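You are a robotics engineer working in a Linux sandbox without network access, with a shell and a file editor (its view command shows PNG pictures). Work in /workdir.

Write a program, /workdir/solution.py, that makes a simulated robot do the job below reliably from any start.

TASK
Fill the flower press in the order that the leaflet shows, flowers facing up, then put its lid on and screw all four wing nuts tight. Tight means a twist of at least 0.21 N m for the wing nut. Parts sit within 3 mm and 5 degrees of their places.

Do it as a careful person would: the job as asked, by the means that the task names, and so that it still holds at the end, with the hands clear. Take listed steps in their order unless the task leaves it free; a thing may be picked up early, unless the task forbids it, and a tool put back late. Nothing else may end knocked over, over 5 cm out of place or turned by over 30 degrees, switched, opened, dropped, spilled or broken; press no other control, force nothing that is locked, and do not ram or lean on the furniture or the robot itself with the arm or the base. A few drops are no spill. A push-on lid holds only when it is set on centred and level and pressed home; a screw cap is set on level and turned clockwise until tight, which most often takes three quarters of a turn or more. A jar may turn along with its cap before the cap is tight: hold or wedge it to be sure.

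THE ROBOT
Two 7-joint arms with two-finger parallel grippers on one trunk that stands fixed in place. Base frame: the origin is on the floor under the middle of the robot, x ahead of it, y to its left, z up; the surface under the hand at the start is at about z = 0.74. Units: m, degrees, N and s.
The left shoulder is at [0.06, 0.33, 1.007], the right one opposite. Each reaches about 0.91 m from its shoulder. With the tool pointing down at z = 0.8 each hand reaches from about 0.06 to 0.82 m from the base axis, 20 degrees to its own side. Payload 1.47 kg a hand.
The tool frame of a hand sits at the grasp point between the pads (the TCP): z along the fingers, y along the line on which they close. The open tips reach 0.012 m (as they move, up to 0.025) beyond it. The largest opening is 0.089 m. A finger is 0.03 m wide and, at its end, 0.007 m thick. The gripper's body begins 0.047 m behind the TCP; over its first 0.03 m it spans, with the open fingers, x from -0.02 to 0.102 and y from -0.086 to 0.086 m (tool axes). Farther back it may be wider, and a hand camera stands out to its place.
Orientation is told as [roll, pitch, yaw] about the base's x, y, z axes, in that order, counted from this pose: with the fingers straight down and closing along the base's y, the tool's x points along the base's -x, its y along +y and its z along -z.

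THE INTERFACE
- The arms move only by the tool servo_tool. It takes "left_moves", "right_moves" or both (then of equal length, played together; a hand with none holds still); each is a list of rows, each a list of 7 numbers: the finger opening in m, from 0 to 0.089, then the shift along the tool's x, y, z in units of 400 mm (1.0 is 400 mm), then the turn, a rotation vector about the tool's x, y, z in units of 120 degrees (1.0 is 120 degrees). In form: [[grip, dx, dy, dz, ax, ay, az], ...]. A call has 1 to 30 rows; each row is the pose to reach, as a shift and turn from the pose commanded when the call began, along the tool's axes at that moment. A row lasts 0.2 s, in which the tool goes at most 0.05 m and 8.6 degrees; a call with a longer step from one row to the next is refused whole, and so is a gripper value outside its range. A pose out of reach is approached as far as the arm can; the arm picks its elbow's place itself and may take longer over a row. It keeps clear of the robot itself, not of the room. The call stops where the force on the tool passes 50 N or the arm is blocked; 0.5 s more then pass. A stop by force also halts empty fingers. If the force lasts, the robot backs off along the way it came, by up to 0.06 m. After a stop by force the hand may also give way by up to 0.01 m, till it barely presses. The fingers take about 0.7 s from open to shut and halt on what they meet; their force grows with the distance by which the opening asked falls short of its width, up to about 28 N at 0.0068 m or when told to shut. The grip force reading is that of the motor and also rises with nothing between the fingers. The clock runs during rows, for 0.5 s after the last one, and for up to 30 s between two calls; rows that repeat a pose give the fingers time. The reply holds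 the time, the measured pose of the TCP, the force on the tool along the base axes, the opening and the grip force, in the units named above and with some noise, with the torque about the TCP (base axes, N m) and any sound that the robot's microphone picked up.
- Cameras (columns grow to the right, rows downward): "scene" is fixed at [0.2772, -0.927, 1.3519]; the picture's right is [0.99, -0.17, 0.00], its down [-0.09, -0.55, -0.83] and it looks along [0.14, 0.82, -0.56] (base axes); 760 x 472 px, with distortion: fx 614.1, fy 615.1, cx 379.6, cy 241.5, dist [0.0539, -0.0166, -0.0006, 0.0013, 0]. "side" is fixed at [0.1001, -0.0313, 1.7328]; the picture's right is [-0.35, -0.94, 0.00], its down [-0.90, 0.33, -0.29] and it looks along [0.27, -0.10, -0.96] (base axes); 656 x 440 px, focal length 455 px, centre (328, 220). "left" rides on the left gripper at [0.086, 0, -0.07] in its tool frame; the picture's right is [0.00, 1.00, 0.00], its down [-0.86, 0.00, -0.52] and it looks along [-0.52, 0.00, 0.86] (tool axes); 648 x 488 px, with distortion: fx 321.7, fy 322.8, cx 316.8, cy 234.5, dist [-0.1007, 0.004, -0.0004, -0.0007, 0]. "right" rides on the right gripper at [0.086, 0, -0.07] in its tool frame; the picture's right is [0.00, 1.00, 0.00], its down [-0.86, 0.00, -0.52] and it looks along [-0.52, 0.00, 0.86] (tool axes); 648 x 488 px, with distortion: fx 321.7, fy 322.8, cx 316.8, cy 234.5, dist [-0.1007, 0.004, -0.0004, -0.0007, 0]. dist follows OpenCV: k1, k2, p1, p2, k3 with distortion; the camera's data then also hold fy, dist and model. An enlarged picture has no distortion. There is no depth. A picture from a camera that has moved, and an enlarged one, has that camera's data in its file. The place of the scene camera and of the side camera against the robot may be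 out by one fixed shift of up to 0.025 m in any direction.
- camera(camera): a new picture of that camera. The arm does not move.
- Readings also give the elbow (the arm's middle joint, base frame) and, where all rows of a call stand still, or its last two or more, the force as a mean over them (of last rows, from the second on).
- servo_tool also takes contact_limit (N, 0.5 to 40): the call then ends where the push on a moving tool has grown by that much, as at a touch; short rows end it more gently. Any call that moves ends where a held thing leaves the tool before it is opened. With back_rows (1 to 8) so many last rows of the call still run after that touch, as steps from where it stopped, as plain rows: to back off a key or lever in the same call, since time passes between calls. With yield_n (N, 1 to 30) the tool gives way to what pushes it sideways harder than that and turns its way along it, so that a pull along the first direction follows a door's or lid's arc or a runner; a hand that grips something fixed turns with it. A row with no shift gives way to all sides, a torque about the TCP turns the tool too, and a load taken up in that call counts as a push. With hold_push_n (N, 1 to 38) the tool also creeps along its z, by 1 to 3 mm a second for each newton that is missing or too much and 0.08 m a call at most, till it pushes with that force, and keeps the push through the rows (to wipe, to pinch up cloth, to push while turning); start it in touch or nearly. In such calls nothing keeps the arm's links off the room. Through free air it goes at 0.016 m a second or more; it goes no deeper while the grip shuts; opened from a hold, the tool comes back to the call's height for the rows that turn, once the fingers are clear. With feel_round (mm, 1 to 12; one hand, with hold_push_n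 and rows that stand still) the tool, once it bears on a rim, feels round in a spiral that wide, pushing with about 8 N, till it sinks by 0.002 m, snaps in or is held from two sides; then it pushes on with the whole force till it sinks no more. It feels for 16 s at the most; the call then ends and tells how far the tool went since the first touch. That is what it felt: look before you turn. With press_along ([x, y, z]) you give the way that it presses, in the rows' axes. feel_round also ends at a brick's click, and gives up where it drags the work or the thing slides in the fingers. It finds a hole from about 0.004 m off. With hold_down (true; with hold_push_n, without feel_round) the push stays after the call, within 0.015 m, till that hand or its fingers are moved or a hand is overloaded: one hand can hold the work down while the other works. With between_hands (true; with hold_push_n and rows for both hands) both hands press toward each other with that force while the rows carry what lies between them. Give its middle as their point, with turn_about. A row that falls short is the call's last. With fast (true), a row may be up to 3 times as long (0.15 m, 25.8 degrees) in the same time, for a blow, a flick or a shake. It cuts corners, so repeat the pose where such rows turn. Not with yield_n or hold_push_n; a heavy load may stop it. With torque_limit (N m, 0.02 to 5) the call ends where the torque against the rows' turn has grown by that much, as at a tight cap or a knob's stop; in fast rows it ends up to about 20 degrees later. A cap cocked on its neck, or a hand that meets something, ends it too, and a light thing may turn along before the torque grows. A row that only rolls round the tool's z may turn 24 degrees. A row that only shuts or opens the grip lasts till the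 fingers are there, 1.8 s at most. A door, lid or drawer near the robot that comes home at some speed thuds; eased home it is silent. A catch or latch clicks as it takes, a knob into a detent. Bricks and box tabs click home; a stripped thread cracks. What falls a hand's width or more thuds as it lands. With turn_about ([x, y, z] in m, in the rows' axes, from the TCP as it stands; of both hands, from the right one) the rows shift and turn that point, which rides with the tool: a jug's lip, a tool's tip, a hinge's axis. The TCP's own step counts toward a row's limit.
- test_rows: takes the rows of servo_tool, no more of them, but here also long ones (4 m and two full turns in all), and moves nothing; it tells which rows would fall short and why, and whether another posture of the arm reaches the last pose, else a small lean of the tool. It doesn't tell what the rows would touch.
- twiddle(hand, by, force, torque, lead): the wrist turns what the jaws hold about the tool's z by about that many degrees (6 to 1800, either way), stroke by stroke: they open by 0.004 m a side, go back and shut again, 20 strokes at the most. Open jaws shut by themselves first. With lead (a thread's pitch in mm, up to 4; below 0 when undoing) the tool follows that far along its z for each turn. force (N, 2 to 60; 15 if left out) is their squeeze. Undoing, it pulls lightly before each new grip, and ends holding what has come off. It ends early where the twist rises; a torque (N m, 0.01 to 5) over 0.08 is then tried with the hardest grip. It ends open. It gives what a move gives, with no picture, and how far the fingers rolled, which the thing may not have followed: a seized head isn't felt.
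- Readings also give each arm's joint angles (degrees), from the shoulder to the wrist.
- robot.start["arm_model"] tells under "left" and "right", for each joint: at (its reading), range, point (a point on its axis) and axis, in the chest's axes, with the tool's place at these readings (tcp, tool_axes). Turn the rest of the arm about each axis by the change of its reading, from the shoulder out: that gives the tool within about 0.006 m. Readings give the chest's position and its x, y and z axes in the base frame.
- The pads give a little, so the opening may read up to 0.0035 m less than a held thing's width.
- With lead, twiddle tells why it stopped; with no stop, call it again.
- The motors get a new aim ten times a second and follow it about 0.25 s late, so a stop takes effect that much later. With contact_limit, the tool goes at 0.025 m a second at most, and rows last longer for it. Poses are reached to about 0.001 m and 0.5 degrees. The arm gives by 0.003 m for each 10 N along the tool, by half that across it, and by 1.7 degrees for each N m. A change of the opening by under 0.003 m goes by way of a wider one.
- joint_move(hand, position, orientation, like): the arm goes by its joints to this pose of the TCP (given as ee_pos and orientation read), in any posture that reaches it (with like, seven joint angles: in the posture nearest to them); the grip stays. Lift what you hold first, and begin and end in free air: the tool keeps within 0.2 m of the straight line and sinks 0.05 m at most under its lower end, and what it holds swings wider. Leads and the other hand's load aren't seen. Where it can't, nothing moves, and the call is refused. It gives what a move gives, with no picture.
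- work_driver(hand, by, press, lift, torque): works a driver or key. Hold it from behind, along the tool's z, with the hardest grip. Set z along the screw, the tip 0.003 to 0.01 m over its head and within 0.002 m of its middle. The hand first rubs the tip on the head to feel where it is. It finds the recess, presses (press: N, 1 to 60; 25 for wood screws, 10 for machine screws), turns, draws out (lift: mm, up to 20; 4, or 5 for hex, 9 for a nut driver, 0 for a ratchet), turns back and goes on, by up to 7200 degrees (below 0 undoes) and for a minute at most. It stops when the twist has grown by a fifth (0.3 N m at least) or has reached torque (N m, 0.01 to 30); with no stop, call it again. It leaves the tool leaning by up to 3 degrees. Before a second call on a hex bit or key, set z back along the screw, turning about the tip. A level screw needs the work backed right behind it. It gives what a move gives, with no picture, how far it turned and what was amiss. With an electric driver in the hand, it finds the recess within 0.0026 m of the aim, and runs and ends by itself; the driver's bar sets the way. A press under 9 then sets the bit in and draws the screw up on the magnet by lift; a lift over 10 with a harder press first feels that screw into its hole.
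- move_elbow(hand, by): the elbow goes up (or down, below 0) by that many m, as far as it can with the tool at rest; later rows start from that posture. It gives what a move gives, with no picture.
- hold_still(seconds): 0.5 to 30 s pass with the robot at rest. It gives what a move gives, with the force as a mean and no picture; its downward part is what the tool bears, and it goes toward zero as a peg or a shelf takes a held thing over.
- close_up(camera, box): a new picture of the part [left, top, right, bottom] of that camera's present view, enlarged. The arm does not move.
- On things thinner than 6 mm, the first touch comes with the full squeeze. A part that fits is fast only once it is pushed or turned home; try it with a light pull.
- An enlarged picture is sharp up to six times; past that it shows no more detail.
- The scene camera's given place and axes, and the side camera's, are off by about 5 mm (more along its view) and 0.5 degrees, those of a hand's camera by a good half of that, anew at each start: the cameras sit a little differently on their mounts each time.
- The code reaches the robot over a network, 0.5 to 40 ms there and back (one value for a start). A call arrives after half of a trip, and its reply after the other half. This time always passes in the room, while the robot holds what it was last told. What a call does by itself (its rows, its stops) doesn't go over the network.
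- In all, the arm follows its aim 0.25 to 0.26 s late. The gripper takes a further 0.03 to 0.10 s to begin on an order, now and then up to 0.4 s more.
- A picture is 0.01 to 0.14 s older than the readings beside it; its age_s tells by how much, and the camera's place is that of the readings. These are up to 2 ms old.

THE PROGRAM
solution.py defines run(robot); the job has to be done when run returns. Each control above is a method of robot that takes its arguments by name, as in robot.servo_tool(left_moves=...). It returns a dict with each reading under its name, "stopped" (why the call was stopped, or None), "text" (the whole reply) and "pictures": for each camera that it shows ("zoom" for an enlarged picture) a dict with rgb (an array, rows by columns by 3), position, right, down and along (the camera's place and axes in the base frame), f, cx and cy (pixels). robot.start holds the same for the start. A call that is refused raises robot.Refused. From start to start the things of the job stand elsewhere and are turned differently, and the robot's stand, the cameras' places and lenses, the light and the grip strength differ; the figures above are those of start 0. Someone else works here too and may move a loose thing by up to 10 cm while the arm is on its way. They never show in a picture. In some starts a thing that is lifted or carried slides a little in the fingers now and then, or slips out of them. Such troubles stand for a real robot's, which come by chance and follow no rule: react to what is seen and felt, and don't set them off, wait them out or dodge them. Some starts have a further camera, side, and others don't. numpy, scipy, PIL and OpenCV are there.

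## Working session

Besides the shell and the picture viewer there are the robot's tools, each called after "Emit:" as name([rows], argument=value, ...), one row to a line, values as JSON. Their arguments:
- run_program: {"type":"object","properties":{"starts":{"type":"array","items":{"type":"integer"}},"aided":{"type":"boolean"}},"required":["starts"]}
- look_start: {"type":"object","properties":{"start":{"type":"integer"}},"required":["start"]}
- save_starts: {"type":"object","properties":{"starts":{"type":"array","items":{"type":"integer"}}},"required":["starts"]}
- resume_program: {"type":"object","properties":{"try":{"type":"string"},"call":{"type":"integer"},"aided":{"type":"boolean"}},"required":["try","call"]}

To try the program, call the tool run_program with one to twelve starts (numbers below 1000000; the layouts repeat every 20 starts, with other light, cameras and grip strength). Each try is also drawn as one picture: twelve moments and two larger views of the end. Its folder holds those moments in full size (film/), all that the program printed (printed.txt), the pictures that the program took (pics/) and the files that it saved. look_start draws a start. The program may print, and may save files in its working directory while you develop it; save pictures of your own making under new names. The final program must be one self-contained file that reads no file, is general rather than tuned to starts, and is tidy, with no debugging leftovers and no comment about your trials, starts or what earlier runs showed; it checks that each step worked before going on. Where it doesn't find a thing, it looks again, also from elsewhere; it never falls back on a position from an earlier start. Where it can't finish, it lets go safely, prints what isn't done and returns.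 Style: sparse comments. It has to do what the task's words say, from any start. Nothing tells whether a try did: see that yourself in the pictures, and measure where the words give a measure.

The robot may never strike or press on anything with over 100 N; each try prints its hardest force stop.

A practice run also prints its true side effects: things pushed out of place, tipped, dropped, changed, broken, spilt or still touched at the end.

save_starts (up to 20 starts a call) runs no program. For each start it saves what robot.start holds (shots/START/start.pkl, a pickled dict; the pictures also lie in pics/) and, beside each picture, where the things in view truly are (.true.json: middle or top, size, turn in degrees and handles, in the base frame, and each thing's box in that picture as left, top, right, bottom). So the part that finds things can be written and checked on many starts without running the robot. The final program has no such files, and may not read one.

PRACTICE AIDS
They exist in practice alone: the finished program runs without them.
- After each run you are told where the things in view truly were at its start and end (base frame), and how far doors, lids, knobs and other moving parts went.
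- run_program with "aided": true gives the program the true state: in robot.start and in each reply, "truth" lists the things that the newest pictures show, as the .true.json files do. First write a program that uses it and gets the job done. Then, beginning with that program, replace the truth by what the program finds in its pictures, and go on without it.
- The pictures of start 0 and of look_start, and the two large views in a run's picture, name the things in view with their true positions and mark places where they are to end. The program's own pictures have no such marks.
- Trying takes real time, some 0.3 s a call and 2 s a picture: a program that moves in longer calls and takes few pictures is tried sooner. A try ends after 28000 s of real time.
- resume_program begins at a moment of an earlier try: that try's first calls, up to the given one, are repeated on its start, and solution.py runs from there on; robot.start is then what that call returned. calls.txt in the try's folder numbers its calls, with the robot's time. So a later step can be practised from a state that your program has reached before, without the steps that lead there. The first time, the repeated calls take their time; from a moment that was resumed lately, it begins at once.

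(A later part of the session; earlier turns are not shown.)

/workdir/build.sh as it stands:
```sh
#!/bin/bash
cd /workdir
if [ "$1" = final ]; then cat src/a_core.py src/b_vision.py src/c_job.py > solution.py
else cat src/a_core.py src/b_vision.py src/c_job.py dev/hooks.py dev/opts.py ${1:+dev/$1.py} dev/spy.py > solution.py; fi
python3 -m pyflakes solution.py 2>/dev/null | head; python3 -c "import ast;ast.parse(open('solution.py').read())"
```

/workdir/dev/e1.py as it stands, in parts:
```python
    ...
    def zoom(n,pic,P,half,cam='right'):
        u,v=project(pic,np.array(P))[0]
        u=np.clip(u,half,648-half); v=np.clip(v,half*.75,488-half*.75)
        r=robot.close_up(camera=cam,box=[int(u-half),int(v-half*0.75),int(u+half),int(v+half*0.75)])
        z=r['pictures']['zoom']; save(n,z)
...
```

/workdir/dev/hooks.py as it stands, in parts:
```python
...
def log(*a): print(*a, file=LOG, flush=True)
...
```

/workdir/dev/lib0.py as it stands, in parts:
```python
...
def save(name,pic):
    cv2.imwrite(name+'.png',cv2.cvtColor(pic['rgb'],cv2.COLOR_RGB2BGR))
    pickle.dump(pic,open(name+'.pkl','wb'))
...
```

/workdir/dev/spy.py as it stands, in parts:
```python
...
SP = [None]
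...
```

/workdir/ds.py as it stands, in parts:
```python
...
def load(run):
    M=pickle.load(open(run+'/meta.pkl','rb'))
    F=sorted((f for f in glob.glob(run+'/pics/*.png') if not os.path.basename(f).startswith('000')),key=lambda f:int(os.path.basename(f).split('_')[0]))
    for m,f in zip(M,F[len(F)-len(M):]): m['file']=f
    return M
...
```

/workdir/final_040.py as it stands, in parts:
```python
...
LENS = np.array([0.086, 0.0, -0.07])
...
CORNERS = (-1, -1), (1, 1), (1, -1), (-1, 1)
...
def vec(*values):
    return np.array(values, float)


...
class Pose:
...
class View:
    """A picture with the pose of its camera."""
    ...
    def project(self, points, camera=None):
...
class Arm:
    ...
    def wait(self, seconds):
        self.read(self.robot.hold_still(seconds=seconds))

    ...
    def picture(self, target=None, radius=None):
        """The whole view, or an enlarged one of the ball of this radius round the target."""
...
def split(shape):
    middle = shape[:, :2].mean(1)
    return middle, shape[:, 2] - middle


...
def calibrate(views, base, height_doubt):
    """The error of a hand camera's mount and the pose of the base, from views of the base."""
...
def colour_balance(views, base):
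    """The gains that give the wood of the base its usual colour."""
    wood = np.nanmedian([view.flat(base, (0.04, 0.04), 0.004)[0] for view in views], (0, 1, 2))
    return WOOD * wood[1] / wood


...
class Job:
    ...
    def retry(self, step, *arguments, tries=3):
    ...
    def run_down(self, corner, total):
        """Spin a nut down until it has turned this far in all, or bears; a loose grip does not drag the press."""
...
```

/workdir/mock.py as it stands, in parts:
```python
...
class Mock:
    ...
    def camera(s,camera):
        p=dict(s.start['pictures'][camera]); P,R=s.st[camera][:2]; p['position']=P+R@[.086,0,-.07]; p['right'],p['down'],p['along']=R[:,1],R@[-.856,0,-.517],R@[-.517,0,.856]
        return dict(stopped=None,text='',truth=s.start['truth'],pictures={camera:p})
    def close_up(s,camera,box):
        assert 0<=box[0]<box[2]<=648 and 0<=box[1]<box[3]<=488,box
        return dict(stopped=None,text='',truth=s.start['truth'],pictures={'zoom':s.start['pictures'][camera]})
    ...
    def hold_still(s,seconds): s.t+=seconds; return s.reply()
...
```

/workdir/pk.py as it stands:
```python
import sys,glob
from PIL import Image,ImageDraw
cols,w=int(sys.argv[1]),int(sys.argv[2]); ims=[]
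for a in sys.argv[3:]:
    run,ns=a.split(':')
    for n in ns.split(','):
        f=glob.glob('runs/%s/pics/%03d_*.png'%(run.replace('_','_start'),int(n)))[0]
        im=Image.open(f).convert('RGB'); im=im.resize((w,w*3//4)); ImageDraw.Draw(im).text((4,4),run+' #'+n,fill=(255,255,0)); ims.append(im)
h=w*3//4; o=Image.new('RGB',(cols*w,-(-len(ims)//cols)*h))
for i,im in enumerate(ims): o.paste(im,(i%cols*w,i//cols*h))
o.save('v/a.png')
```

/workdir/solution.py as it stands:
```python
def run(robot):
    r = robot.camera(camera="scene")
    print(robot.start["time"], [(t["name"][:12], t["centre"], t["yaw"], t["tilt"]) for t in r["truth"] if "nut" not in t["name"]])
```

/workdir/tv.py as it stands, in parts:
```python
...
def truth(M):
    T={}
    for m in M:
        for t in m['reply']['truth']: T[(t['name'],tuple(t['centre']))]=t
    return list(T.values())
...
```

Emit:
resume_program(try="041_start285", call=349, aided=true)

```text
start 285: the program ran to its end; ended at 680 s after 1 calls; force stops 0; side effects: none; picture: runs/042_start285/film.png
truly, at the start (base frame, m): corrugated card middle [0.31, 0.19, 0.808], turned -90.0 degrees; pansy blotter middle [0.465, -0.31, 0.808], turned -90.0 degrees; corrugated card middle [0.385, 0.19, 0.808], turned -90.0 degrees; fern blotter middle [0.39, -0.45, 0.808], turned -90.0 degrees; corrugated card middle [0.46, 0.19, 0.808], turned -90.0 degrees; marigold blotter middle [0.315, -0.325, 0.808], turned -90.0 degrees; flower press lid middle [0.422, 0.032, 0.76], turned 160.0 degrees; wing nut middle [0.249, -0.15, 0.748], turned -48.0 degrees; wing nut middle [0.412, -0.272, 0.756], turned 135.0 degrees; wing nut middle [0.533, -0.324, 0.756], turned 76.0 degrees; wing nut middle [0.437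, -0.521, 0.756], turned 6.0 degrees; flower press leaflet middle [0.727, -0.174, 0.873], turned -92.0 degrees; flower press base middle [0.43, -0.135, 0.768], turned -90.0 degrees; flower press drawing board middle [0.42, -0.135, 0.75], turned -90.0 degrees
truly, at the end (base frame, m): corrugated card middle [0.428, -0.135, 0.768], turned -89.0 degrees; pansy blotter middle [0.428, -0.135, 0.761], turned -89.0 degrees; corrugated card middle [0.428, -0.135, 0.763], turned -89.0 degrees; fern blotter middle [0.428, -0.135, 0.766], turned -89.0 degrees; corrugated card middle [0.428, -0.135, 0.758], turned -89.0 degrees; marigold blotter middle [0.428, -0.135, 0.77], turned -89.0 degrees; flower press lid middle [0.428, -0.135, 0.784], turned 91.0 degrees; wing nut middle [0.249, -0.15, 0.748], turned -48.0 degrees; wing nut middle [0.411, -0.272, 0.756], turned 135.0 degrees; wing nut middle [0.532, -0.323, 0.756], turned 76.0 degrees; wing nut middle [0.437, -0.52, 0.756], turned 6.0 degrees; flower press base middle [0.429, -0.134, 0.768], turned -90.0 degrees; flower press drawing board middle [0.418, -0.134, 0.75], turned -90.0 degrees; flower press leaflet middle [0.727, -0.174, 0.873], turned -92.0 degrees
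679.6 [('corrugated c', [0.428, -0.135, 0.768], -89.0, 0), ('pansy blotte', [0.428, -0.135, 0.761], -89.0, 0), ('corrugated c', [0.428, -0.135, 0.763], -89.0, 0), ('fern blotter', [0.428, -0.135, 0.766], -89.0, 0), ('corrugated c', [0.428, -0.135, 0.758], -89.0, 0), ('marigold blo', [0.428, -0.135, 0.77], -89.0, 0), ('flower press', [0.428, -0.135, 0.784], 91.0, 0), ('flower press', [0.429, -0.134, 0.768], -90.0, 0), ('flower press', [0.418, -0.134, 0.75], -90.0, 0), ('flower press', [0.727, -0.174, 0.873], -92.0, 0)]
```

```bash
cd /workdir && cp solution.py dev/probe.py; python3 - <<'E'
from PIL import Image
import glob
fs=sorted(glob.glob('runs/041_start285/film/*.png'))[7:]+sorted(glob.glob('runs/042_start285/film/*.png'))[-1:]
ims=[Image.open(f) for f in fs]; print(ims[0].size,fs)
o=Image.new('RGB',(1560,650))
for i,im in enumerate(ims): o.paste(im.resize((520,325)),(i%3*520,i//3*325))
o.save('v/a.png')
E
```

```text
(640, 400) ['runs/041_start285/film/07_667s.png', 'runs/041_start285/film/08_828s.png', 'runs/041_start285/film/09_1026s.png', 'runs/041_start285/film/10_1200s.png', 'runs/041_start285/film/11_1418s.png', 'runs/042_start285/film/11_680s.png']
```

View /workdir/v/a.png

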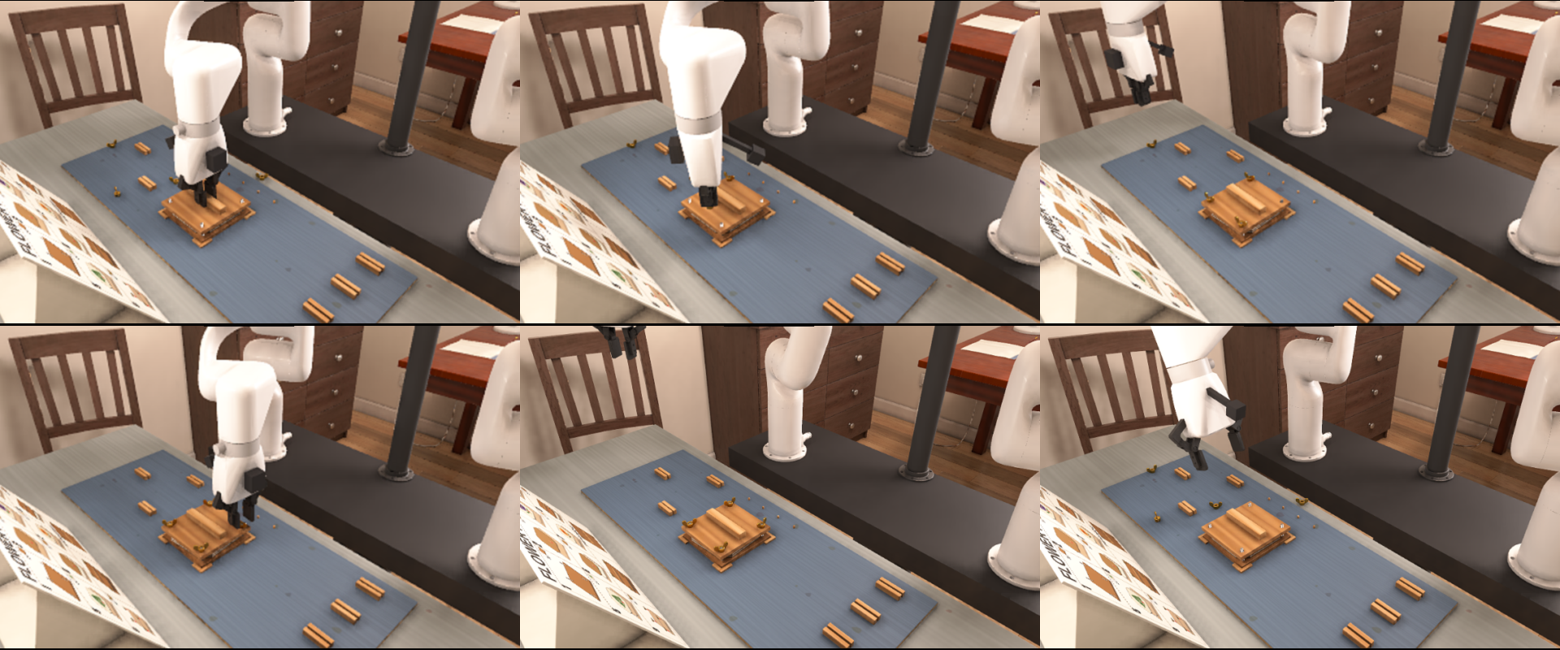

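```bash
cd /workdir && cp final_040.py solution.py && python3 - <<'E'
from PIL import Image,ImageDraw
import glob,numpy as np
fs=sorted(glob.glob('runs/042_start285/film/*.png'))[-1:]+sorted(glob.glob('runs/041_start285/film/*.png'))[8:]
o=Image.new('RGB',(1560,640))
for i,f in enumerate(fs):
    a=np.array(Image.open(f).convert('RGB').crop((192,228,322,308)).resize((520,320),Image.BICUBIC))/255.
    t=Image.fromarray((255*a**0.6).astype('uint8')); ImageDraw.Draw(t).text((3,3),f[-12:],fill='yellow'); o.paste(t,(i%3*520,i//3*320))
o.save('v/a.png')
E
```

```text
(no output)
```

View /workdir/v/a.png

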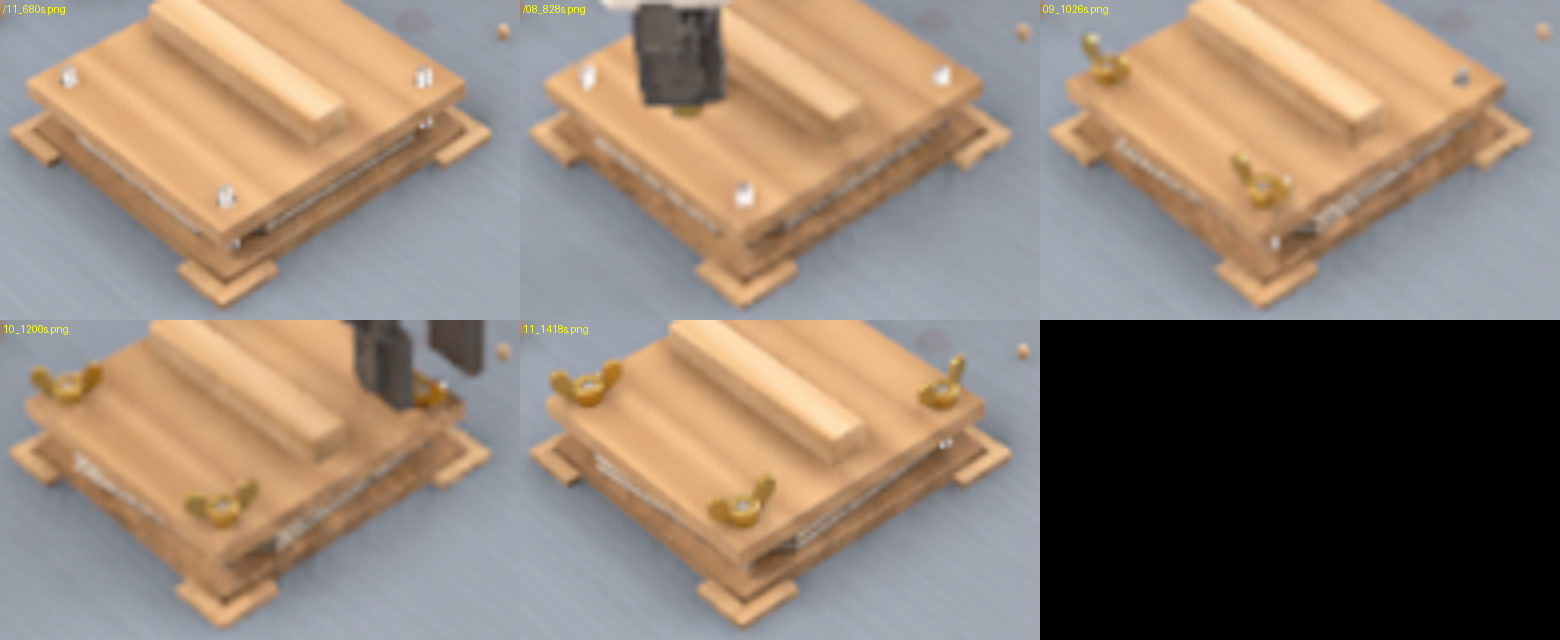

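```bash
cd /workdir && python3 - <<'E'
import sys,glob,json,numpy as np
from PIL import Image
import importlib.util
sp=importlib.util.spec_from_file_location('s','final_040.py'); S=importlib.util.module_from_spec(sp); sp.loader.exec_module(S)
fs=sorted(glob.glob('runs/041_start285/pics/*zoom.json'))[:4]; vs=[]
for f in fs:
    j=json.load(open(f)); j['rgb']=np.array(Image.open(f[:-5]+'.png').convert('RGB')); vs.append(S.View(j))
m,b=S.calibrate(vs,S.Pose((0.43,-0.135,0.757)),0.2); bal=S.colour_balance(vs,b)
print(fs,m.p,b.p,b.yaw,bal)
open('dev/creep.py','w').write('''
PEEK = ()
CAL = (%r, %r, %r)
def probe(tag):
    S = SP[0]; S.close_up(camera='scene', box=BOX[0])
    log('PROBE', tag, 't%%.0f' %% S.last['time'], ' '.join('%%s %%s y%%s b%%s' %% (t['name'].split()[-1][:4] if 'press' in t['name'] else t['name'][:4], np.round((vec(*t['centre']) - (.429, -.134, .757)) * 1000).astype(int).tolist(), t['yaw'], t.get('box')) for t in S.truth if any(w in t['name'] for w in ('fern', 'lid', 'base'))))
BOX = []
_st0 = Job.stroke
def stroke0(job, *a, **k):
    _st0(job, *a, **k); probe('stroke')
Job.stroke = stroke0
def MAIN(robot):
    v = View(robot.camera(camera='scene')['pictures']['scene']); c = v.project(vec(.429, -.134, .77)); BOX.append([int(c[0] - 72), int(c[1] - 54), int(c[0] + 72), int(c[1] + 54)])
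    log(robot.truth[:1])
    probe('first')
    for _ in range(2): robot.hold_still(seconds=25); probe('wait')
    job = Job(robot); A = job.driver = job.right
    for arm in job.arms: arm.base = Pose((.429, -.134, .757))
    A.wait(0.5); A.bias = A.bias + A.picture().given.p - A.pose @ LENS; A.wait(0.5); A.aim = A.pose; job.left.picture()
    A.correction, A.balance = Pose(*CAL[:2]), np.array(CAL[2])
    job.stack = 0.015; job.lid = Pose(0.024 * Z)
    job.holders = [vec(x - .43, y + .135, 0) for x, y in ((.31, .19), (.385, .19), (.46, .19), (.465, -.31), (.39, -.45), (.315, -.325))]
    job.spots = [vec(*p) for p in ORDER]
    for corner in CORNERS[:3]:
        job.retry(job.seat_nut, corner); probe('seated')
        job.run_down(corner, 1440); probe('down')
''' % (m.p.tolist(),m.R.tolist(),[float(x) for x in bal]))
o=[]
for n in (413,452,496):
    j=json.load(open(glob.glob('runs/041_start285/pics/%d_*.json'%n)[0])); o.append([*j['position'][:2],0.754])
open('dev/creep.py','a').write('ORDER = %r\n'%o); print(o)
E
./build.sh creep
```

```text
['runs/041_start285/pics/016_zoom.json', 'runs/041_start285/pics/021_zoom.json', 'runs/041_start285/pics/023_zoom.json', 'runs/041_start285/pics/026_zoom.json'] [-0.00011242 -0.00164607 -0.00365745] [ 0.428908   -0.13414852  0.75708279] 0.4856123325909224 [0.95348593 1.         1.00934987]
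[[0.2496, -0.1495, 0.754], [0.532, -0.3211, 0.754], [0.4079, -0.2674, 0.754]]
```

Emit:
resume_program(try="041_start285", call=349, aided=true)

```text
start 285: the program ran to its end; ended at 1167 s after 225 calls; force stops 0; side effects: none; picture: runs/043_start285/film.png
truly, at the start (base frame, m): corrugated card middle [0.31, 0.19, 0.808], turned -90.0 degrees; pansy blotter middle [0.465, -0.31, 0.808], turned -90.0 degrees; corrugated card middle [0.385, 0.19, 0.808], turned -90.0 degrees; fern blotter middle [0.39, -0.45, 0.808], turned -90.0 degrees; corrugated card middle [0.46, 0.19, 0.808], turned -90.0 degrees; marigold blotter middle [0.315, -0.325, 0.808], turned -90.0 degrees; flower press lid middle [0.422, 0.032, 0.76], turned 160.0 degrees; wing nut middle [0.249, -0.15, 0.748], turned -48.0 degrees; wing nut middle [0.412, -0.272, 0.756], turned 135.0 degrees; wing nut middle [0.533, -0.324, 0.756], turned 76.0 degrees; wing nut middle [0.437, -0.521, 0.756], turned 6.0 degrees; flower press leaflet middle [0.727, -0.174, 0.873], turned -92.0 degrees; flower press base middle [0.43, -0.135, 0.768], turned -90.0 degrees; flower press drawing board middle [0.42, -0.135, 0.75], turned -90.0 degrees
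truly, at the end (base frame, m): pansy blotter middle [0.427, -0.135, 0.761], turned -89.0 degrees; corrugated card middle [0.427, -0.135, 0.763], turned -89.0 degrees; fern blotter middle [0.427, -0.135, 0.766], turned -89.0 degrees; corrugated card middle [0.427, -0.135, 0.758], turned -89.0 degrees; flower press lid middle [0.428, -0.135, 0.784], turned 90.0 degrees; wing nut middle [0.481, -0.082, 0.79], turned -94.0 degrees; wing nut middle [0.481, -0.188, 0.79], turned 73.0 degrees; wing nut middle [0.375, -0.187, 0.79], turned 95.0 degrees; wing nut middle [0.437, -0.52, 0.756], turned 6.0 degrees; flower press base middle [0.428, -0.135, 0.768], turned -90.0 degrees; flower press drawing board middle [0.418, -0.135, 0.75], turned -90.0 degrees; flower press leaflet middle [0.727, -0.174, 0.873], turned -92.0 degrees
```

```bash
cd /workdir; cp final_040.py solution.py; cut -c1-230 runs/043_start285/log.txt
```

```text
[{'name': 'pansy blotter', 'centre': [0.428, -0.135, 0.761], 'size': [0.12, 0.12, 0.002], 'yaw': -89.0, 'tilt': 0, 'foot_top_z': [0.76, 0.762]}]
PROBE first t680 lid [-1, -1, 27] y91.0 bNone base [0, 0, 11] y-90.0 bNone
PROBE wait t705 lid [-1, -1, 27] y91.0 bNone base [0, 0, 11] y-90.0 bNone
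PROBE wait t731 lid [-1, -1, 27] y91.0 bNone base [0, 0, 11] y-90.0 bNone
  #12 t734 overhead (right) -> view
 #12 t734 see_bolts () -> None
   TRUTH [0.429, -0.134, 0.768] -90.0 pans -1,-1,4 y-89 t0 | card -1,-1,6 y-89 t0 | card -1,-1,1 y-89 t0 | lid -1,-1,27 y91 t0
   #16 t740 fit_nut () -> (P(248.5,-150.2,741.3|-0.6,1.1,132.5) 0.7732)
   #16 t740 fit_nut () -> (P(248.4,-149.8,740.6|-0.4,-0.1,132.7) 0.5544)
  #16 t740 see_nut (right [ 0.2496 -0.1495  0.754 ]) -> P(248.5,-150.1,740.0|0.0,0.0,132.5)
   TRUTH nut 249,-150,748 y-48 t0 | nut 411,-272,756 y135 t0 | nut 532,-323,756 y76 t0 | nut 437,-520,756 y6 t0
  #16 t740 nut_plan (P(248.5,-150.1,740.0|0.0,0.0,132.5) right) -> (right P(248.5,-150.1,774.0|164.8,-72.5,0.0) 0.011 None)
     settle 1 [-0.1  0.2  0.1] [  7 -18  46 170  30  26  70] F [-0.3 -1.6 -0.3]
  #24 t756 pick_nut (right P(248.5,-150.1,774.0|164.8,-72.5,0.0) 0.011 P(248.5,-150.1,740.0|0.0,0.0,132.5)) -> P(0.1,0.0,34.0|0.0,179.9,0.0)
 #24 t756 take_nut () -> (P(0.1,0.0,34.0|0.0,179.9,0.0) P(248.5,-150.1,740.0|0.0,0.0,132.5))
  #25 t760 stopped in row 16 (right hand): the held thing left the tool 
TROUBLE in start_nut the right arm did not get through: stopped in row 16 (right hand): the held thing left the tool; the commanded pose is now the measured one q [-26 -18  -2 119   0  79 -58] [ 21 -23  12 160   7  42 -29]
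TROUBLE in seat_nut the right arm did not get through: stopped in row 16 (right hand): the held thing left the tool; the commanded pose is now the measured one q [-26 -18  -2 119   0  79 -58] [ 21 -23  12 160   7  42 -29]
#28 t763 let_go () -> None
  #30 t766 overhead (right) -> view
 #30 t766 see_bolts () -> None
   TRUTH [0.429, -0.134, 0.768] -90.0 pans -1,-1,4 y-89 t0 | card -1,-1,6 y-89 t0 | card -1,-1,1 y-89 t0 | lid -1,-1,27 y91 t0
     fly right t772 [-26 -18  -1 119   0  79 -58] err 1.7
     fly left t783 [-25 -18  -2 119  -1  79 -57] err 0.6
  #42 t790 survey (0.02) -> None
   spots [[531, -320], [285, -194], [408, -269], [437, -519]]
   #46 t795 fit_nut () -> (P(531.4,-322.6,749.6|0.3,-0.3,77.0) 0.7782)
   #46 t795 fit_nut () -> (P(531.4,-322.7,749.5|0.7,-0.6,77.4) 0.6418)
  #46 t795 see_nut (right [ 0.5306 -0.3202  0.754 ]) -> P(531.4,-322.6,748.0|0.0,0.0,77.0)
   TRUTH nut 284,-194,754 y-77 t90 | nut 411,-272,756 y135 t0 | nut 532,-323,756 y76 t0 | nut 437,-520,756 y6 t0
  #46 t795 nut_plan (P(531.4,-322.6,748.0|0.0,0.0,77.0) right) -> (right P(531.4,-322.6,782.0|112.1,-140.9,-0.0) 0.011 None)
     settle 1 [ 0.  -0.5  0.7] [-23  20  24 128 -14  35 114] F [-0.1  0.3  0.2]
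  #53 t810 pick_nut (right P(531.4,-322.6,782.0|112.1,-140.9,-0.0) 0.011 P(531.4,-322.6,748.0|0.0,0.0,77.0)) -> P(-0.5,0.0,34.6|0.0,180.0,0.0)
 #53 t810 take_nut () -> (P(-0.5,0.0,34.6|0.0,180.0,0.0) P(531.4,-322.6,748.0|0.0,0.0,77.0))
     settle 2 [0.2 0.1 0.7] [  -4  -10   29  153    8   36 -141] F [ 0.3 -0.4  0. ]
  #58 t822 stopped in row 11 (right hand): the force on the tool change 
     press z 820.8 -> 820.8 xy [ 0.3742 -0.1868] F [-0.3  0.8  1. ] [-2.6 -0.5  6.2] M [0.02 0.   0.  ]
     press z 820.8 -> 820.0 xy [ 0.3739 -0.1878] F [-2.6 -0.5  6.2] [-1.6 -4.1  4.7] M [-0.01  0.01  0.03]
 #60 t828 start_nut (P(-0.5,0.0,34.6|0.0,180.0,0.0) [ 0.3756 -0.1875  0.788 ]) -> True
  #64 t837 overhead (right) -> view
 #64 t837 see_bolts () -> None
   TRUTH [0.428, -0.135, 0.768] -90.0 pans 0,0,4 y-90 t0 | card 0,0,6 y-90 t0 | card 0,0,1 y-90 t0 | lid -1,0,27 y90 t0 | nut -53,-53,37 y79 t0
#64 t837 seat_nut ((-1 -1)) -> None
PROBE seated t837 lid [-2, -1, 27] y90.0 bNone base [-1, -1, 11] y-90.0 bNone
PROBE stroke t843 lid [-2, -1, 27] y90.0 bNone base [-1, -1, 11] y-90.0 bNone
        stroke 176 [ 373.8 -187.3  819.8] F [1.4 1.  0.3] Mz 0.02 q7 110.1 w 8.4
PROBE stroke t849 lid [-1, -1, 27] y90.0 bNone base [-1, -1, 11] y-90.0 bNone
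        stroke 180 [ 374.8 -186.1  819.2] F [-1.1  0.9  0. ] Mz 0.04 q7 111.1 w 7.3
PROBE stroke t854 lid [-1, -1, 27] y90.0 bNone base [-1, 0, 11] y-90.0 bNone
        stroke 180 [ 374.6 -186.6  819.7] F [-1.1 -1.5 -0.4] Mz 0.01 q7 111.0 w 2.8
PROBE stroke t860 lid [-1, -2, 27] y91.0 bNone base [-1, -1, 11] y-90.0 bNone
        stroke 180 [ 375.  -187.   818.4] F [ 0.6 -0.1  0.3] Mz 0.04 q7 111.1 w 2.8
PROBE stroke t866 fern [-1, -2, 9] y-90.0 bNone lid [-1, -2, 27] y90.0 bNone base [-1, -1, 11] y-90.0 bNone
        stroke 180 [ 373.9 -187.   819.3] F [ 1.9  0.7 -0.9] Mz 0.04 q7 111.0 w 8.1
PROBE stroke t872 fern [-1, -2, 9] y-90.0 bNone lid [-2, -2, 27] y90.0 bNone base [-1, -1, 11] y-90.0 bNone
        stroke 180 [ 373.9 -187.9  817. ] F [ 0.5  0.3 -0.3] Mz 0.02 q7 111.2 w 8.9
PROBE stroke t878 fern [-1, -1, 9] y-90.0 bNone lid [-1, -1, 27] y90.0 bNone base [-1, -1, 11] y-90.0 bNone
        stroke 180 [ 374.3 -187.6  816.9] F [-1.8 -1.1 -0.4] Mz 0.03 q7 111.5 w 7.9
PROBE stroke t884 fern [-1, -1, 9] y-90.0 bNone lid [-1, -1, 27] y90.0 bNone base [-1, -1, 11] y-90.0 bNone
        stroke 180 [ 374.2 -186.9  816.2] F [1.3 0.5 0.5] Mz 0.03 q7 111.6 w 8.6
#85 t886 run_down ((-1 -1) 1440) -> None
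PROBE down t886 fern [-1, -1, 9] y-90.0 bNone lid [-1, -1, 27] y90.0 bNone base [-1, -1, 11] y-90.0 bNone
  #89 t894 overhead (right) -> view
 #89 t894 see_bolts () -> None
   TRUTH [0.428, -0.135, 0.768] -90.0 pans 0,0,4 y-90 t0 | card 0,0,6 y-90 t0 | card 0,0,1 y-90 t0 | lid 0,0,27 y90 t0 | nut -53,-53,33 y95 t0
   #93 t900 fit_nut () -> (P(292.0,-191.9,755.3|88.6,-46.9,-75.9) 0.9194)
   #93 t900 fit_nut () -> (P(291.4,-191.0,753.8|-54.0,-79.3,81.4) 0.811)
  #93 t900 see_nut (right [ 0.2847 -0.1938  0.754 ]) -> P(292.0,-191.9,755.0|88.6,-46.9,-75.9)
   TRUTH nut 284,-194,754 y-77 t90 | nut 411,-271,756 y135 t0 | nut 375,-188,790 y95 t0 | nut 437,-520,756 y6 t0
  #93 t900 nut_plan (P(292.0,-191.9,755.0|88.6,-46.9,-75.9) right) -> (right P(287.8,-192.8,780.9|112.7,140.3,0.0) 0.016 P(498.0,-254.1,761.8|114.8,35.3,-5.7))
     settle 4 [0.4 0.9 0. ] [ 18 -16  16 170  10  25 -78] F [ 0.2  0.1 -0.3]
  #103 t913 pick_nut (right P(287.8,-192.8,780.9|112.7,140.3,0.0) 0.016 P(292.0,-191.9,755.0|88.6,-46.9,-75.9)) -> P(-0.8,0.0,26.4|22.4,-115.2,115.2)
   #103 t913 headroom (right P(-0.8,0.0,26.4|22.4,-115.2,115.2) P(499.9,-267.2,792.7|18.4,-170.0,-45.6)) -> 0.8512
  #108 t927 put_nut (right P(-0.8,0.0,26.4|22.4,-115.2,115.2) P(498.0,-254.1,761.8|114.8,35.3,-5.7) 0.016) -> None
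   #113 t938 fit_nut () -> (P(493.4,-253.0,758.4|121.3,14.0,5.7) 0.9125)
   #113 t938 fit_nut () -> (P(494.0,-253.1,758.0|121.6,14.6,1.9) 0.8278)
  #113 t938 see_nut (right [ 0.4995 -0.2608  0.7578]) -> P(493.4,-253.0,758.5|121.3,14.0,5.7)
   TRUTH nut 495,-260,753 y12 t119 | nut 411,-271,756 y135 t0 | nut 375,-188,790 y95 t0 | nut 437,-520,756 y6 t0
  #113 t938 nut_plan (P(493.4,-253.0,758.5|121.3,14.0,5.7) right) -> (right P(497.7,-273.8,775.3|-83.0,-101.5,-43.2) 0.038 P(498.0,-254.1,754.6|35.8,-5.3,-19.6))
     settle 4 [0.  0.4 1.2] [  -8   33   -7  115   54   75 -152] F [-0.1  0.3 -0.4]
  #121 t952 stopped in row 3 (right hand): the force on the tool changed 
  #125 t956 pick_nut (right P(497.7,-273.8,775.3|-83.0,-101.5,-43.2) 0.038 P(493.4,-253.0,758.5|121.3,14.0,5.7)) -> P(-2.6,-0.0,26.2|-85.7,-85.7,57.0)
   #125 t956 headroom (right P(-2.6,-0.0,26.2|-85.7,-85.7,57.0) P(503.7,-239.3,783.6|129.8,91.4,-37.1)) -> 0.8004
  #127 t961 stopped in row 7 (right hand): the force on the tool changed 
  #129 t963 put_nut (right P(-2.6,-0.0,26.2|-85.7,-85.7,57.0) P(498.0,-254.1,754.6|35.8,-5.3,-19.6) 0.038) -> None
   #133 t969 fit_nut () -> (P(497.6,-254.4,749.7|2.7,-0.6,157.9) 0.7626)
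   #133 t969 fit_nut () -> (P(497.6,-254.7,748.3|2.4,-0.1,158.9) 0.4605)
  #133 t969 see_nut (right [ 0.4965 -0.2585  0.761 ]) -> P(497.8,-254.6,748.0|0.0,0.0,157.9)
   TRUTH nut 499,-255,756 y-22 t0 | nut 411,-271,756 y135 t0 | nut 375,-188,790 y95 t0 | nut 437,-520,756 y6 t0
  #133 t969 nut_plan (P(497.8,-254.6,748.0|0.0,0.0,157.9) right) -> (right P(497.8,-254.6,782.0|176.7,-34.5,0.0) 0.011 None)
     settle 1 [ 0.4 -0.   0. ] [ 25  15 -15 134   7  32  27] F [-0.2 -0.5  1.2]
  #140 t982 pick_nut (right P(497.8,-254.6,782.0|176.7,-34.5,0.0) 0.011 P(497.8,-254.6,748.0|0.0,0.0,157.9)) -> P(-0.4,0.0,33.9|-0.0,180.0,0.0)
 #140 t982 take_nut () -> (P(-0.4,0.0,33.9|-0.0,180.0,0.0) P(497.8,-254.6,748.0|0.0,0.0,157.9))
     settle 1 [ 0.3  0.2 -0.2] [  22   15    9  123   -4   42 -132] F [-0.4 -0.7 -0.6]
  #143 t990 stopped in row 6 (right hand): the force on the tool changed 
     press z 822.6 -> 822.5 xy [ 0.4795 -0.0807] F [0.1 0.9 0.6] [-1.5  1.7  2.9] M [ 0.06  0.04 -0.02]
     press z 822.5 -> 821.7 xy [ 0.4797 -0.0812] F [-1.5  1.7  2.9] [-1.7 -0.4  4.7] M [-0.02  0.06  0.02]
 #145 t996 start_nut (P(-0.4,0.0,33.9|-0.0,180.0,0.0) [ 0.4795 -0.0812  0.788 ]) -> True
  #150 t1006 overhead (right) -> view
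 #150 t1006 see_bolts () -> None
   TRUTH [0.428, -0.135, 0.768] -90.0 pans -1,0,4 y-89 t0 | card -1,0,6 y-89 t0 | card -1,0,1 y-89 t0 | lid -1,0,27 y91 t0 | nut 53,54,37 y-94 t0 | nut -53,-53,33 y95 t0
#150 t1006 seat_nut ((1 1)) -> None
PROBE seated t1006 fern [-2, -1, 9] y-89.0 bNone lid [-2, -1, 27] y91.0 bNone base [-1, -1, 11] y-90.0 bNone
PROBE stroke t1014 fern [-2, -1, 9] y-89.0 bNone lid [-2, -1, 27] y90.0 bNone base [-1, 0, 11] y-90.0 bNone
        stroke 180 [480.4 -80.7 820.4] F [-0.2  2.1  2.1] Mz 0.02 q7 93.6 w 2.8
PROBE stroke t1020 fern [-2, -1, 9] y-89.0 bNone lid [-1, -1, 27] y90.0 bNone base [-1, -1, 11] y-90.0 bNone
        stroke 180 [480.8 -80.8 820.7] F [-0.6  2.3  1.3] Mz -0.02 q7 94.1 w 2.8
PROBE stroke t1026 fern [-2, -1, 9] y-89.0 bNone lid [-1, -1, 27] y90.0 bNone base [-1, -1, 11] y-90.0 bNone
        stroke 180 [480.5 -81.  819.6] F [-0.4  0.  -0.5] Mz 0.03 q7 93.9 w 7.6
PROBE stroke t1032 fern [-2, -1, 9] y-89.0 bNone lid [-1, -1, 27] y90.0 bNone base [-1, -1, 11] y-90.0 bNone
        stroke 180 [480.4 -81.  819.5] F [-0.2 -0.7 -0.6] Mz 0.0 q7 94.3 w 7.6
PROBE stroke t1037 fern [-2, -1, 9] y-89.0 bNone lid [-2, -1, 27] y90.0 bNone base [-1, -1, 11] y-90.0 bNone
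        stroke 180 [480.2 -80.7 818.2] F [ 1.5  0.4 -1.2] Mz -0.02 q7 93.6 w 8.3
PROBE stroke t1043 fern [-2, -1, 9] y-89.0 bNone lid [-2, -1, 27] y91.0 bNone base [-2, 0, 11] y-90.0 bNone
        stroke 180 [478.8 -80.4 817.7] F [0.6 0.2 0. ] Mz -0.03 q7 94.8 w 8.0
PROBE stroke t1049 fern [-2, -1, 9] y-89.0 bNone lid [-2, -1, 27] y90.0 bNone base [-1, -1, 11] y-90.0 bNone
        stroke 180 [480.2 -79.7 818.1] F [ 1.4  1.5 -0.1] Mz 0.04 q7 94.5 w 3.1
PROBE stroke t1054 fern [-2, -2, 9] y-89.0 bNone lid [-2, -1, 28] y90.0 bNone base [-1, -1, 11] y-90.0 bNone
        stroke 180 [479.9 -80.5 817.3] F [ 0.4  1.8 -1.2] Mz 0.04 q7 94.3 w 3.1
#172 t1056 run_down ((1 1) 1440) -> None
PROBE down t1056 fern [-2, -1, 9] y-89.0 bNone lid [-2, -1, 27] y90.0 bNone base [-1, -1, 11] y-90.0 bNone
     fly right t1065 [-27 -18  -1 119   0  79 -58] err 1.4
  #178 t1069 overhead (right) -> view
 #178 t1069 see_bolts () -> None
   TRUTH [0.428, -0.135, 0.768] -90.0 pans -1,0,4 y-89 t0 | card -1,0,6 y-89 t0 | card -1,-1,1 y-89 t0 | lid -1,0,27 y90 t0 | nut 53,53,33 y-93 t0 | nut -53,-53,33 y95 t0
   #183 t1077 fit_nut () -> (P(410.6,-271.6,750.1|-2.5,1.5,136.6) 0.8001)
   #183 t1077 fit_nut () -> (P(410.6,-271.7,749.8|-3.4,2.0,137.4) 0.6722)
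  #183 t1077 see_nut (right [ 0.4079 -0.269   0.754 ]) -> P(410.4,-271.3,748.0|0.0,0.0,136.6)
   TRUTH nut 481,-82,790 y-93 t0 | nut 411,-272,756 y135 t0 | nut 375,-188,790 y95 t0 | nut 437,-520,756 y6 t0
  #183 t1077 nut_plan (P(410.4,-271.3,748.0|0.0,0.0,136.6) right) -> (right P(410.4,-271.3,782.0|167.3,-66.5,0.0) 0.011 None)
     settle 1 [-0.1 -0.3  0.8] [ -8   1  18 152  -1  27  53] F [-0.2 -0.6  1.3]
  #190 t1088 pick_nut (right P(410.4,-271.3,782.0|167.3,-66.5,0.0) 0.011 P(410.4,-271.3,748.0|0.0,0.0,136.6)) -> P(-0.1,-0.0,34.8|-0.0,-180.0,0.0)
 #190 t1088 take_nut () -> (P(-0.1,-0.0,34.8|-0.0,-180.0,0.0) P(410.4,-271.3,748.0|0.0,0.0,136.6))
     settle 2 [-0.1  0.2  0.2] [   4    8   15  133   -3   39 -133] F [ 0.8 -0.3 -0.4]
  #194 t1098 stopped in row 9 (right hand): the force on the tool changed 
     press z 821.1 -> 821.0 xy [ 0.4803 -0.1869] F [ 0.1 -0.7  0.3] [-0.1 -0.5  2.7] M [-0.03 -0.02  0.02]
     press z 821.0 -> 820.2 xy [ 0.4803 -0.1879] F [-0.1 -0.5  2.7] [ 0.5 -1.3  2.3] M [-0.02  0.03  0.02]
 #196 t1104 start_nut (P(-0.1,-0.0,34.8|-0.0,-180.0,0.0) [ 0.4809 -0.1874  0.788 ]) -> True
  #200 t1112 overhead (right) -> view
 #200 t1112 see_bolts () -> None
   TRUTH [0.428, -0.135, 0.768] -90.0 pans -1,0,4 y-89 t0 | card -1,-1,6 y-89 t0 | card -1,-1,1 y-89 t0 | lid -1,0,27 y91 t0 | nut 53,53,33 y-93 t0 | nut 53,-53,37 y74 t0 | nut -53,-53,33 y95 t0
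#200 t1112 seat_nut ((1 -1)) -> None
PROBE seated t1112 fern [-2, -2, 9] y-89.0 bNone lid [-2, -1, 27] y91.0 bNone base [-1, -1, 11] y-90.0 bNone
PROBE stroke t1120 fern [-1, -2, 9] y-89.0 bNone lid [-1, -1, 27] y91.0 bNone base [0, -1, 11] y-90.0 bNone
        stroke 163 [ 482.1 -188.6  821.6] F [ 0.8  0.2 -0.1] Mz 0.01 q7 110.2 w 7.1
PROBE stroke t1126 fern [-1, -2, 9] y-89.0 bNone lid [-1, -2, 27] y91.0 bNone base [0, -1, 11] y-90.0 bNone
        stroke 180 [ 481.4 -188.6  822.3] F [-0.7 -0.3 -0.8] Mz 0.01 q7 110.7 w 8.3
PROBE stroke t1132 fern [-1, -2, 9] y-89.0 bNone lid [-1, -1, 27] y91.0 bNone base [0, -1, 11] y-90.0 bNone
        stroke 180 [ 481.5 -186.4  819.8] F [0.  1.  0.8] Mz 0.04 q7 110.3 w 8.3
PROBE stroke t1138 fern [-1, -1, 9] y-89.0 bNone lid [-1, -1, 28] y91.0 bNone base [0, -1, 11] y-90.0 bNone
        stroke 180 [ 481.  -187.1  818.2] F [ 0.9 -0.2 -0.3] Mz -0.01 q7 110.5 w 2.6
PROBE stroke t1144 fern [-2, -1, 9] y-89.0 bNone lid [-1, -1, 27] y90.0 bNone base [-1, -1, 11] y-90.0 bNone
        stroke 180 [ 480.7 -187.5  817.7] F [ 0.5 -0.6 -0.5] Mz 0.02 q7 109.9 w 8.4
PROBE stroke t1149 fern [-2, -1, 9] y-89.0 bNone lid [-2, -1, 27] y90.0 bNone base [-1, 0, 11] y-90.0 bNone
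        stroke 180 [ 480.4 -186.9  817.5] F [-1.  -0.4 -0.3] Mz 0.02 q7 110.1 w 8.4
PROBE stroke t1155 fern [-2, -1, 9] y-89.0 bNone lid [-1, -1, 27] y90.0 bNone base [-1, -1, 11] y-90.0 bNone
        stroke 180 [ 480.9 -186.1  816.9] F [-1.7  1.4  0. ] Mz 0.03 q7 110.4 w 7.6
PROBE stroke t1161 fern [-2, -1, 9] y-89.0 bNone lid [-1, -1, 27] y90.0 bNone base [-1, -1, 11] y-90.0 bNone
        stroke 180 [ 480.7 -187.2  817.1] F [-1.3 -0.4  0.2] Mz 0.04 q7 110.0 w 8.1
PROBE stroke t1165 fern [-2, -1, 9] y-89.0 bNone lid [-1, -1, 27] y90.0 bNone base [-1, -1, 11] y-90.0 bNone
        stroke 17 [ 480.2 -187.5  817.4] F [ 0.7 -0.5 -0.5] Mz 0.05 q7 -47.5 w 8.1
#224 t1167 run_down ((1 -1) 1440) -> None
PROBE down t1167 fern [-2, -1, 9] y-89.0 bNone lid [-1, -1, 27] y90.0 bNone base [-1, -1, 11] y-90.0 bNone
END t1167 real 899 calls 225
```

```bash
cd /workdir; cmp solution.py final_040.py && cmp solution.py runs/041_start287/solution.py && echo "solution.py is the tested file"; python3 -m pyflakes solution.py; awk 'length>120' solution.py | wc -l; grep -n "#" solution.py | cut -c1-140; python3 - <<'E'
import glob,json,numpy as np
for s,lo,hi in ((279,387,416),(280,113,280),(278,224,268),(285,184,220),(286,148,182)):
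    d='runs/041_start%d'%s
    calls=[l.split() for l in open(d+'/calls.txt')]
    pc=[int(c[0]) for c in calls if c[3] in('camera','close_up')]
    fs=[f for f in sorted(glob.glob(d+'/pics/*.json')) if not f.split('/')[-1].startswith('000')]
    for k,(n,f) in enumerate(zip(pc,fs)):
        m=int(f.split('/')[-1][:3])
        if lo<=m<=hi and pc[k+1]-n>5: print(s,m,' '.join('%s%.1f'%(calls[i][3][0],float(calls[i][1])-float(calls[i-1][1])) for i in range(n,pc[k+1])))
E
python3 pk.py 4 400 041_280:175,212,247,278 041_278:263 041_285:215 041_286:176 041_279:387
```

```text
solution.py is the tested file
0
16:# The robot
19:SPREAD_TIP = 0.021  # the fingers are shorter when opened to 0.06
26:# The kit
34:TORQUE = 0.21 + 0.11  # tight, with a margin for the wrist's sensor
201:            # Rows count from the commanded pose, which is only known through the measured one.
898:        # These are kept in the frame of the press's base.
1046:    # The sheets
1138:        # The sheet swings up about its far edge until it lies flat between the pads.
1240:            # The sheet slopes so that both hands point downward, which keeps their wrists off the trunk.
1383:    # The lid
1451:    # The nuts
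1512:        # A lying nut is pinched across its wing tips with the corners of the fingers, and tipped up in the air.
1672:        # A nut that has caught the thread makes a light pull feel the weight of the press.
279 389 s5.6 s1.3 s1.0 s1.0 s1.5 s1.9 s3.1 c0.0
279 397 s2.6 h2.0 j2.2 s2.5 h2.0 c0.0
280 113 j2.5 s1.2 h2.0 s4.0 s1.1 s2.1 s0.9 s3.1 c0.0
280 124 j3.0 s2.0 s3.9 s1.1 s2.0 s3.5 s1.1 s0.8 s4.6 c0.0
280 135 s0.9 s2.2 s1.3 s0.9 s3.0 s1.7 s1.2 s1.9 s1.9 j1.4 s3.7 c0.1
280 151 j2.6 s1.3 s4.1 s1.2 s1.9 s2.4 s0.9 s1.6 s1.1 s5.0 c0.0
280 179 s5.9 j2.7 s3.2 h2.0 s1.8 s0.9 s1.2 s1.1 s1.2 s1.2 s1.2 s1.1 s1.2 s0.9 h2.1 s1.7 h2.0 s1.9 s6.0 c0.0
280 217 s5.8 j2.7 s3.1 s1.7 s1.0 s1.2 s0.9 s1.0 s1.0 s1.1 s1.2 s0.9 h2.1 s1.5 h2.1 s1.9 s6.0 c0.0
280 252 s5.2 j1.9 s2.9 h2.1 s1.7 s1.2 s1.1 s2.1 s1.2 s3.1 s1.8 s5.7 c0.1
278 224 j1.9 s1.1 s4.0 s1.1 s1.9 s4.0 s0.7 s1.0 h2.0 s1.5 s1.1 s4.6 c0.0
278 240 j2.0 s1.2 s3.9 s0.9 s1.2 s0.9 s1.5 s1.5 s3.0 c0.0
278 267 s4.8 j2.9 s3.8 s1.7 s1.1 s1.1 s2.8 s0.9 s3.3 s1.7 j2.3 s1.1 s4.3 c0.1
285 184 j2.6 s1.1 s4.0 h2.0 s1.1 s1.9 s3.3 s0.9 s1.6 s1.1 s3.5 c0.0
285 220 s3.6 h2.0 j2.6 s2.5 s1.8 s1.1 s1.1 s1.1 s2.8 s0.9 s3.5 s1.8 h2.0 j2.2 s1.1 s4.5 c0.0
286 148 j2.5 s1.1 h2.0 s4.2 h2.0 s1.1 s1.9 s3.3 s0.9 s1.0 s1.5 s1.1 s4.9 c0.0
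286 181 s5.3 j1.8 s2.9 h2.0 s1.7 h2.0 s1.2 s2.5 s0.9 h2.0 s3.5 h2.0 s1.7 h2.0 s2.7 h2.0 s3.7 c0.0
python3.13: No module named pyflakes
```

View /workdir/v/a.png

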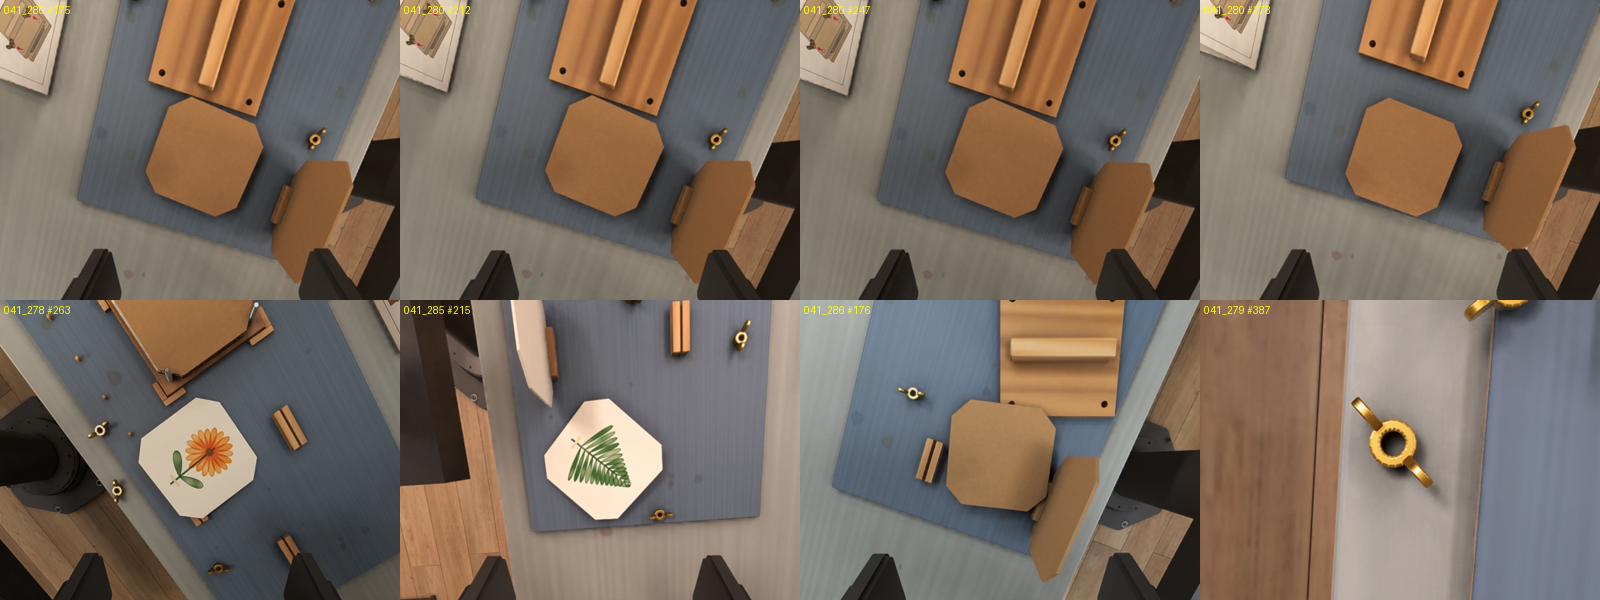

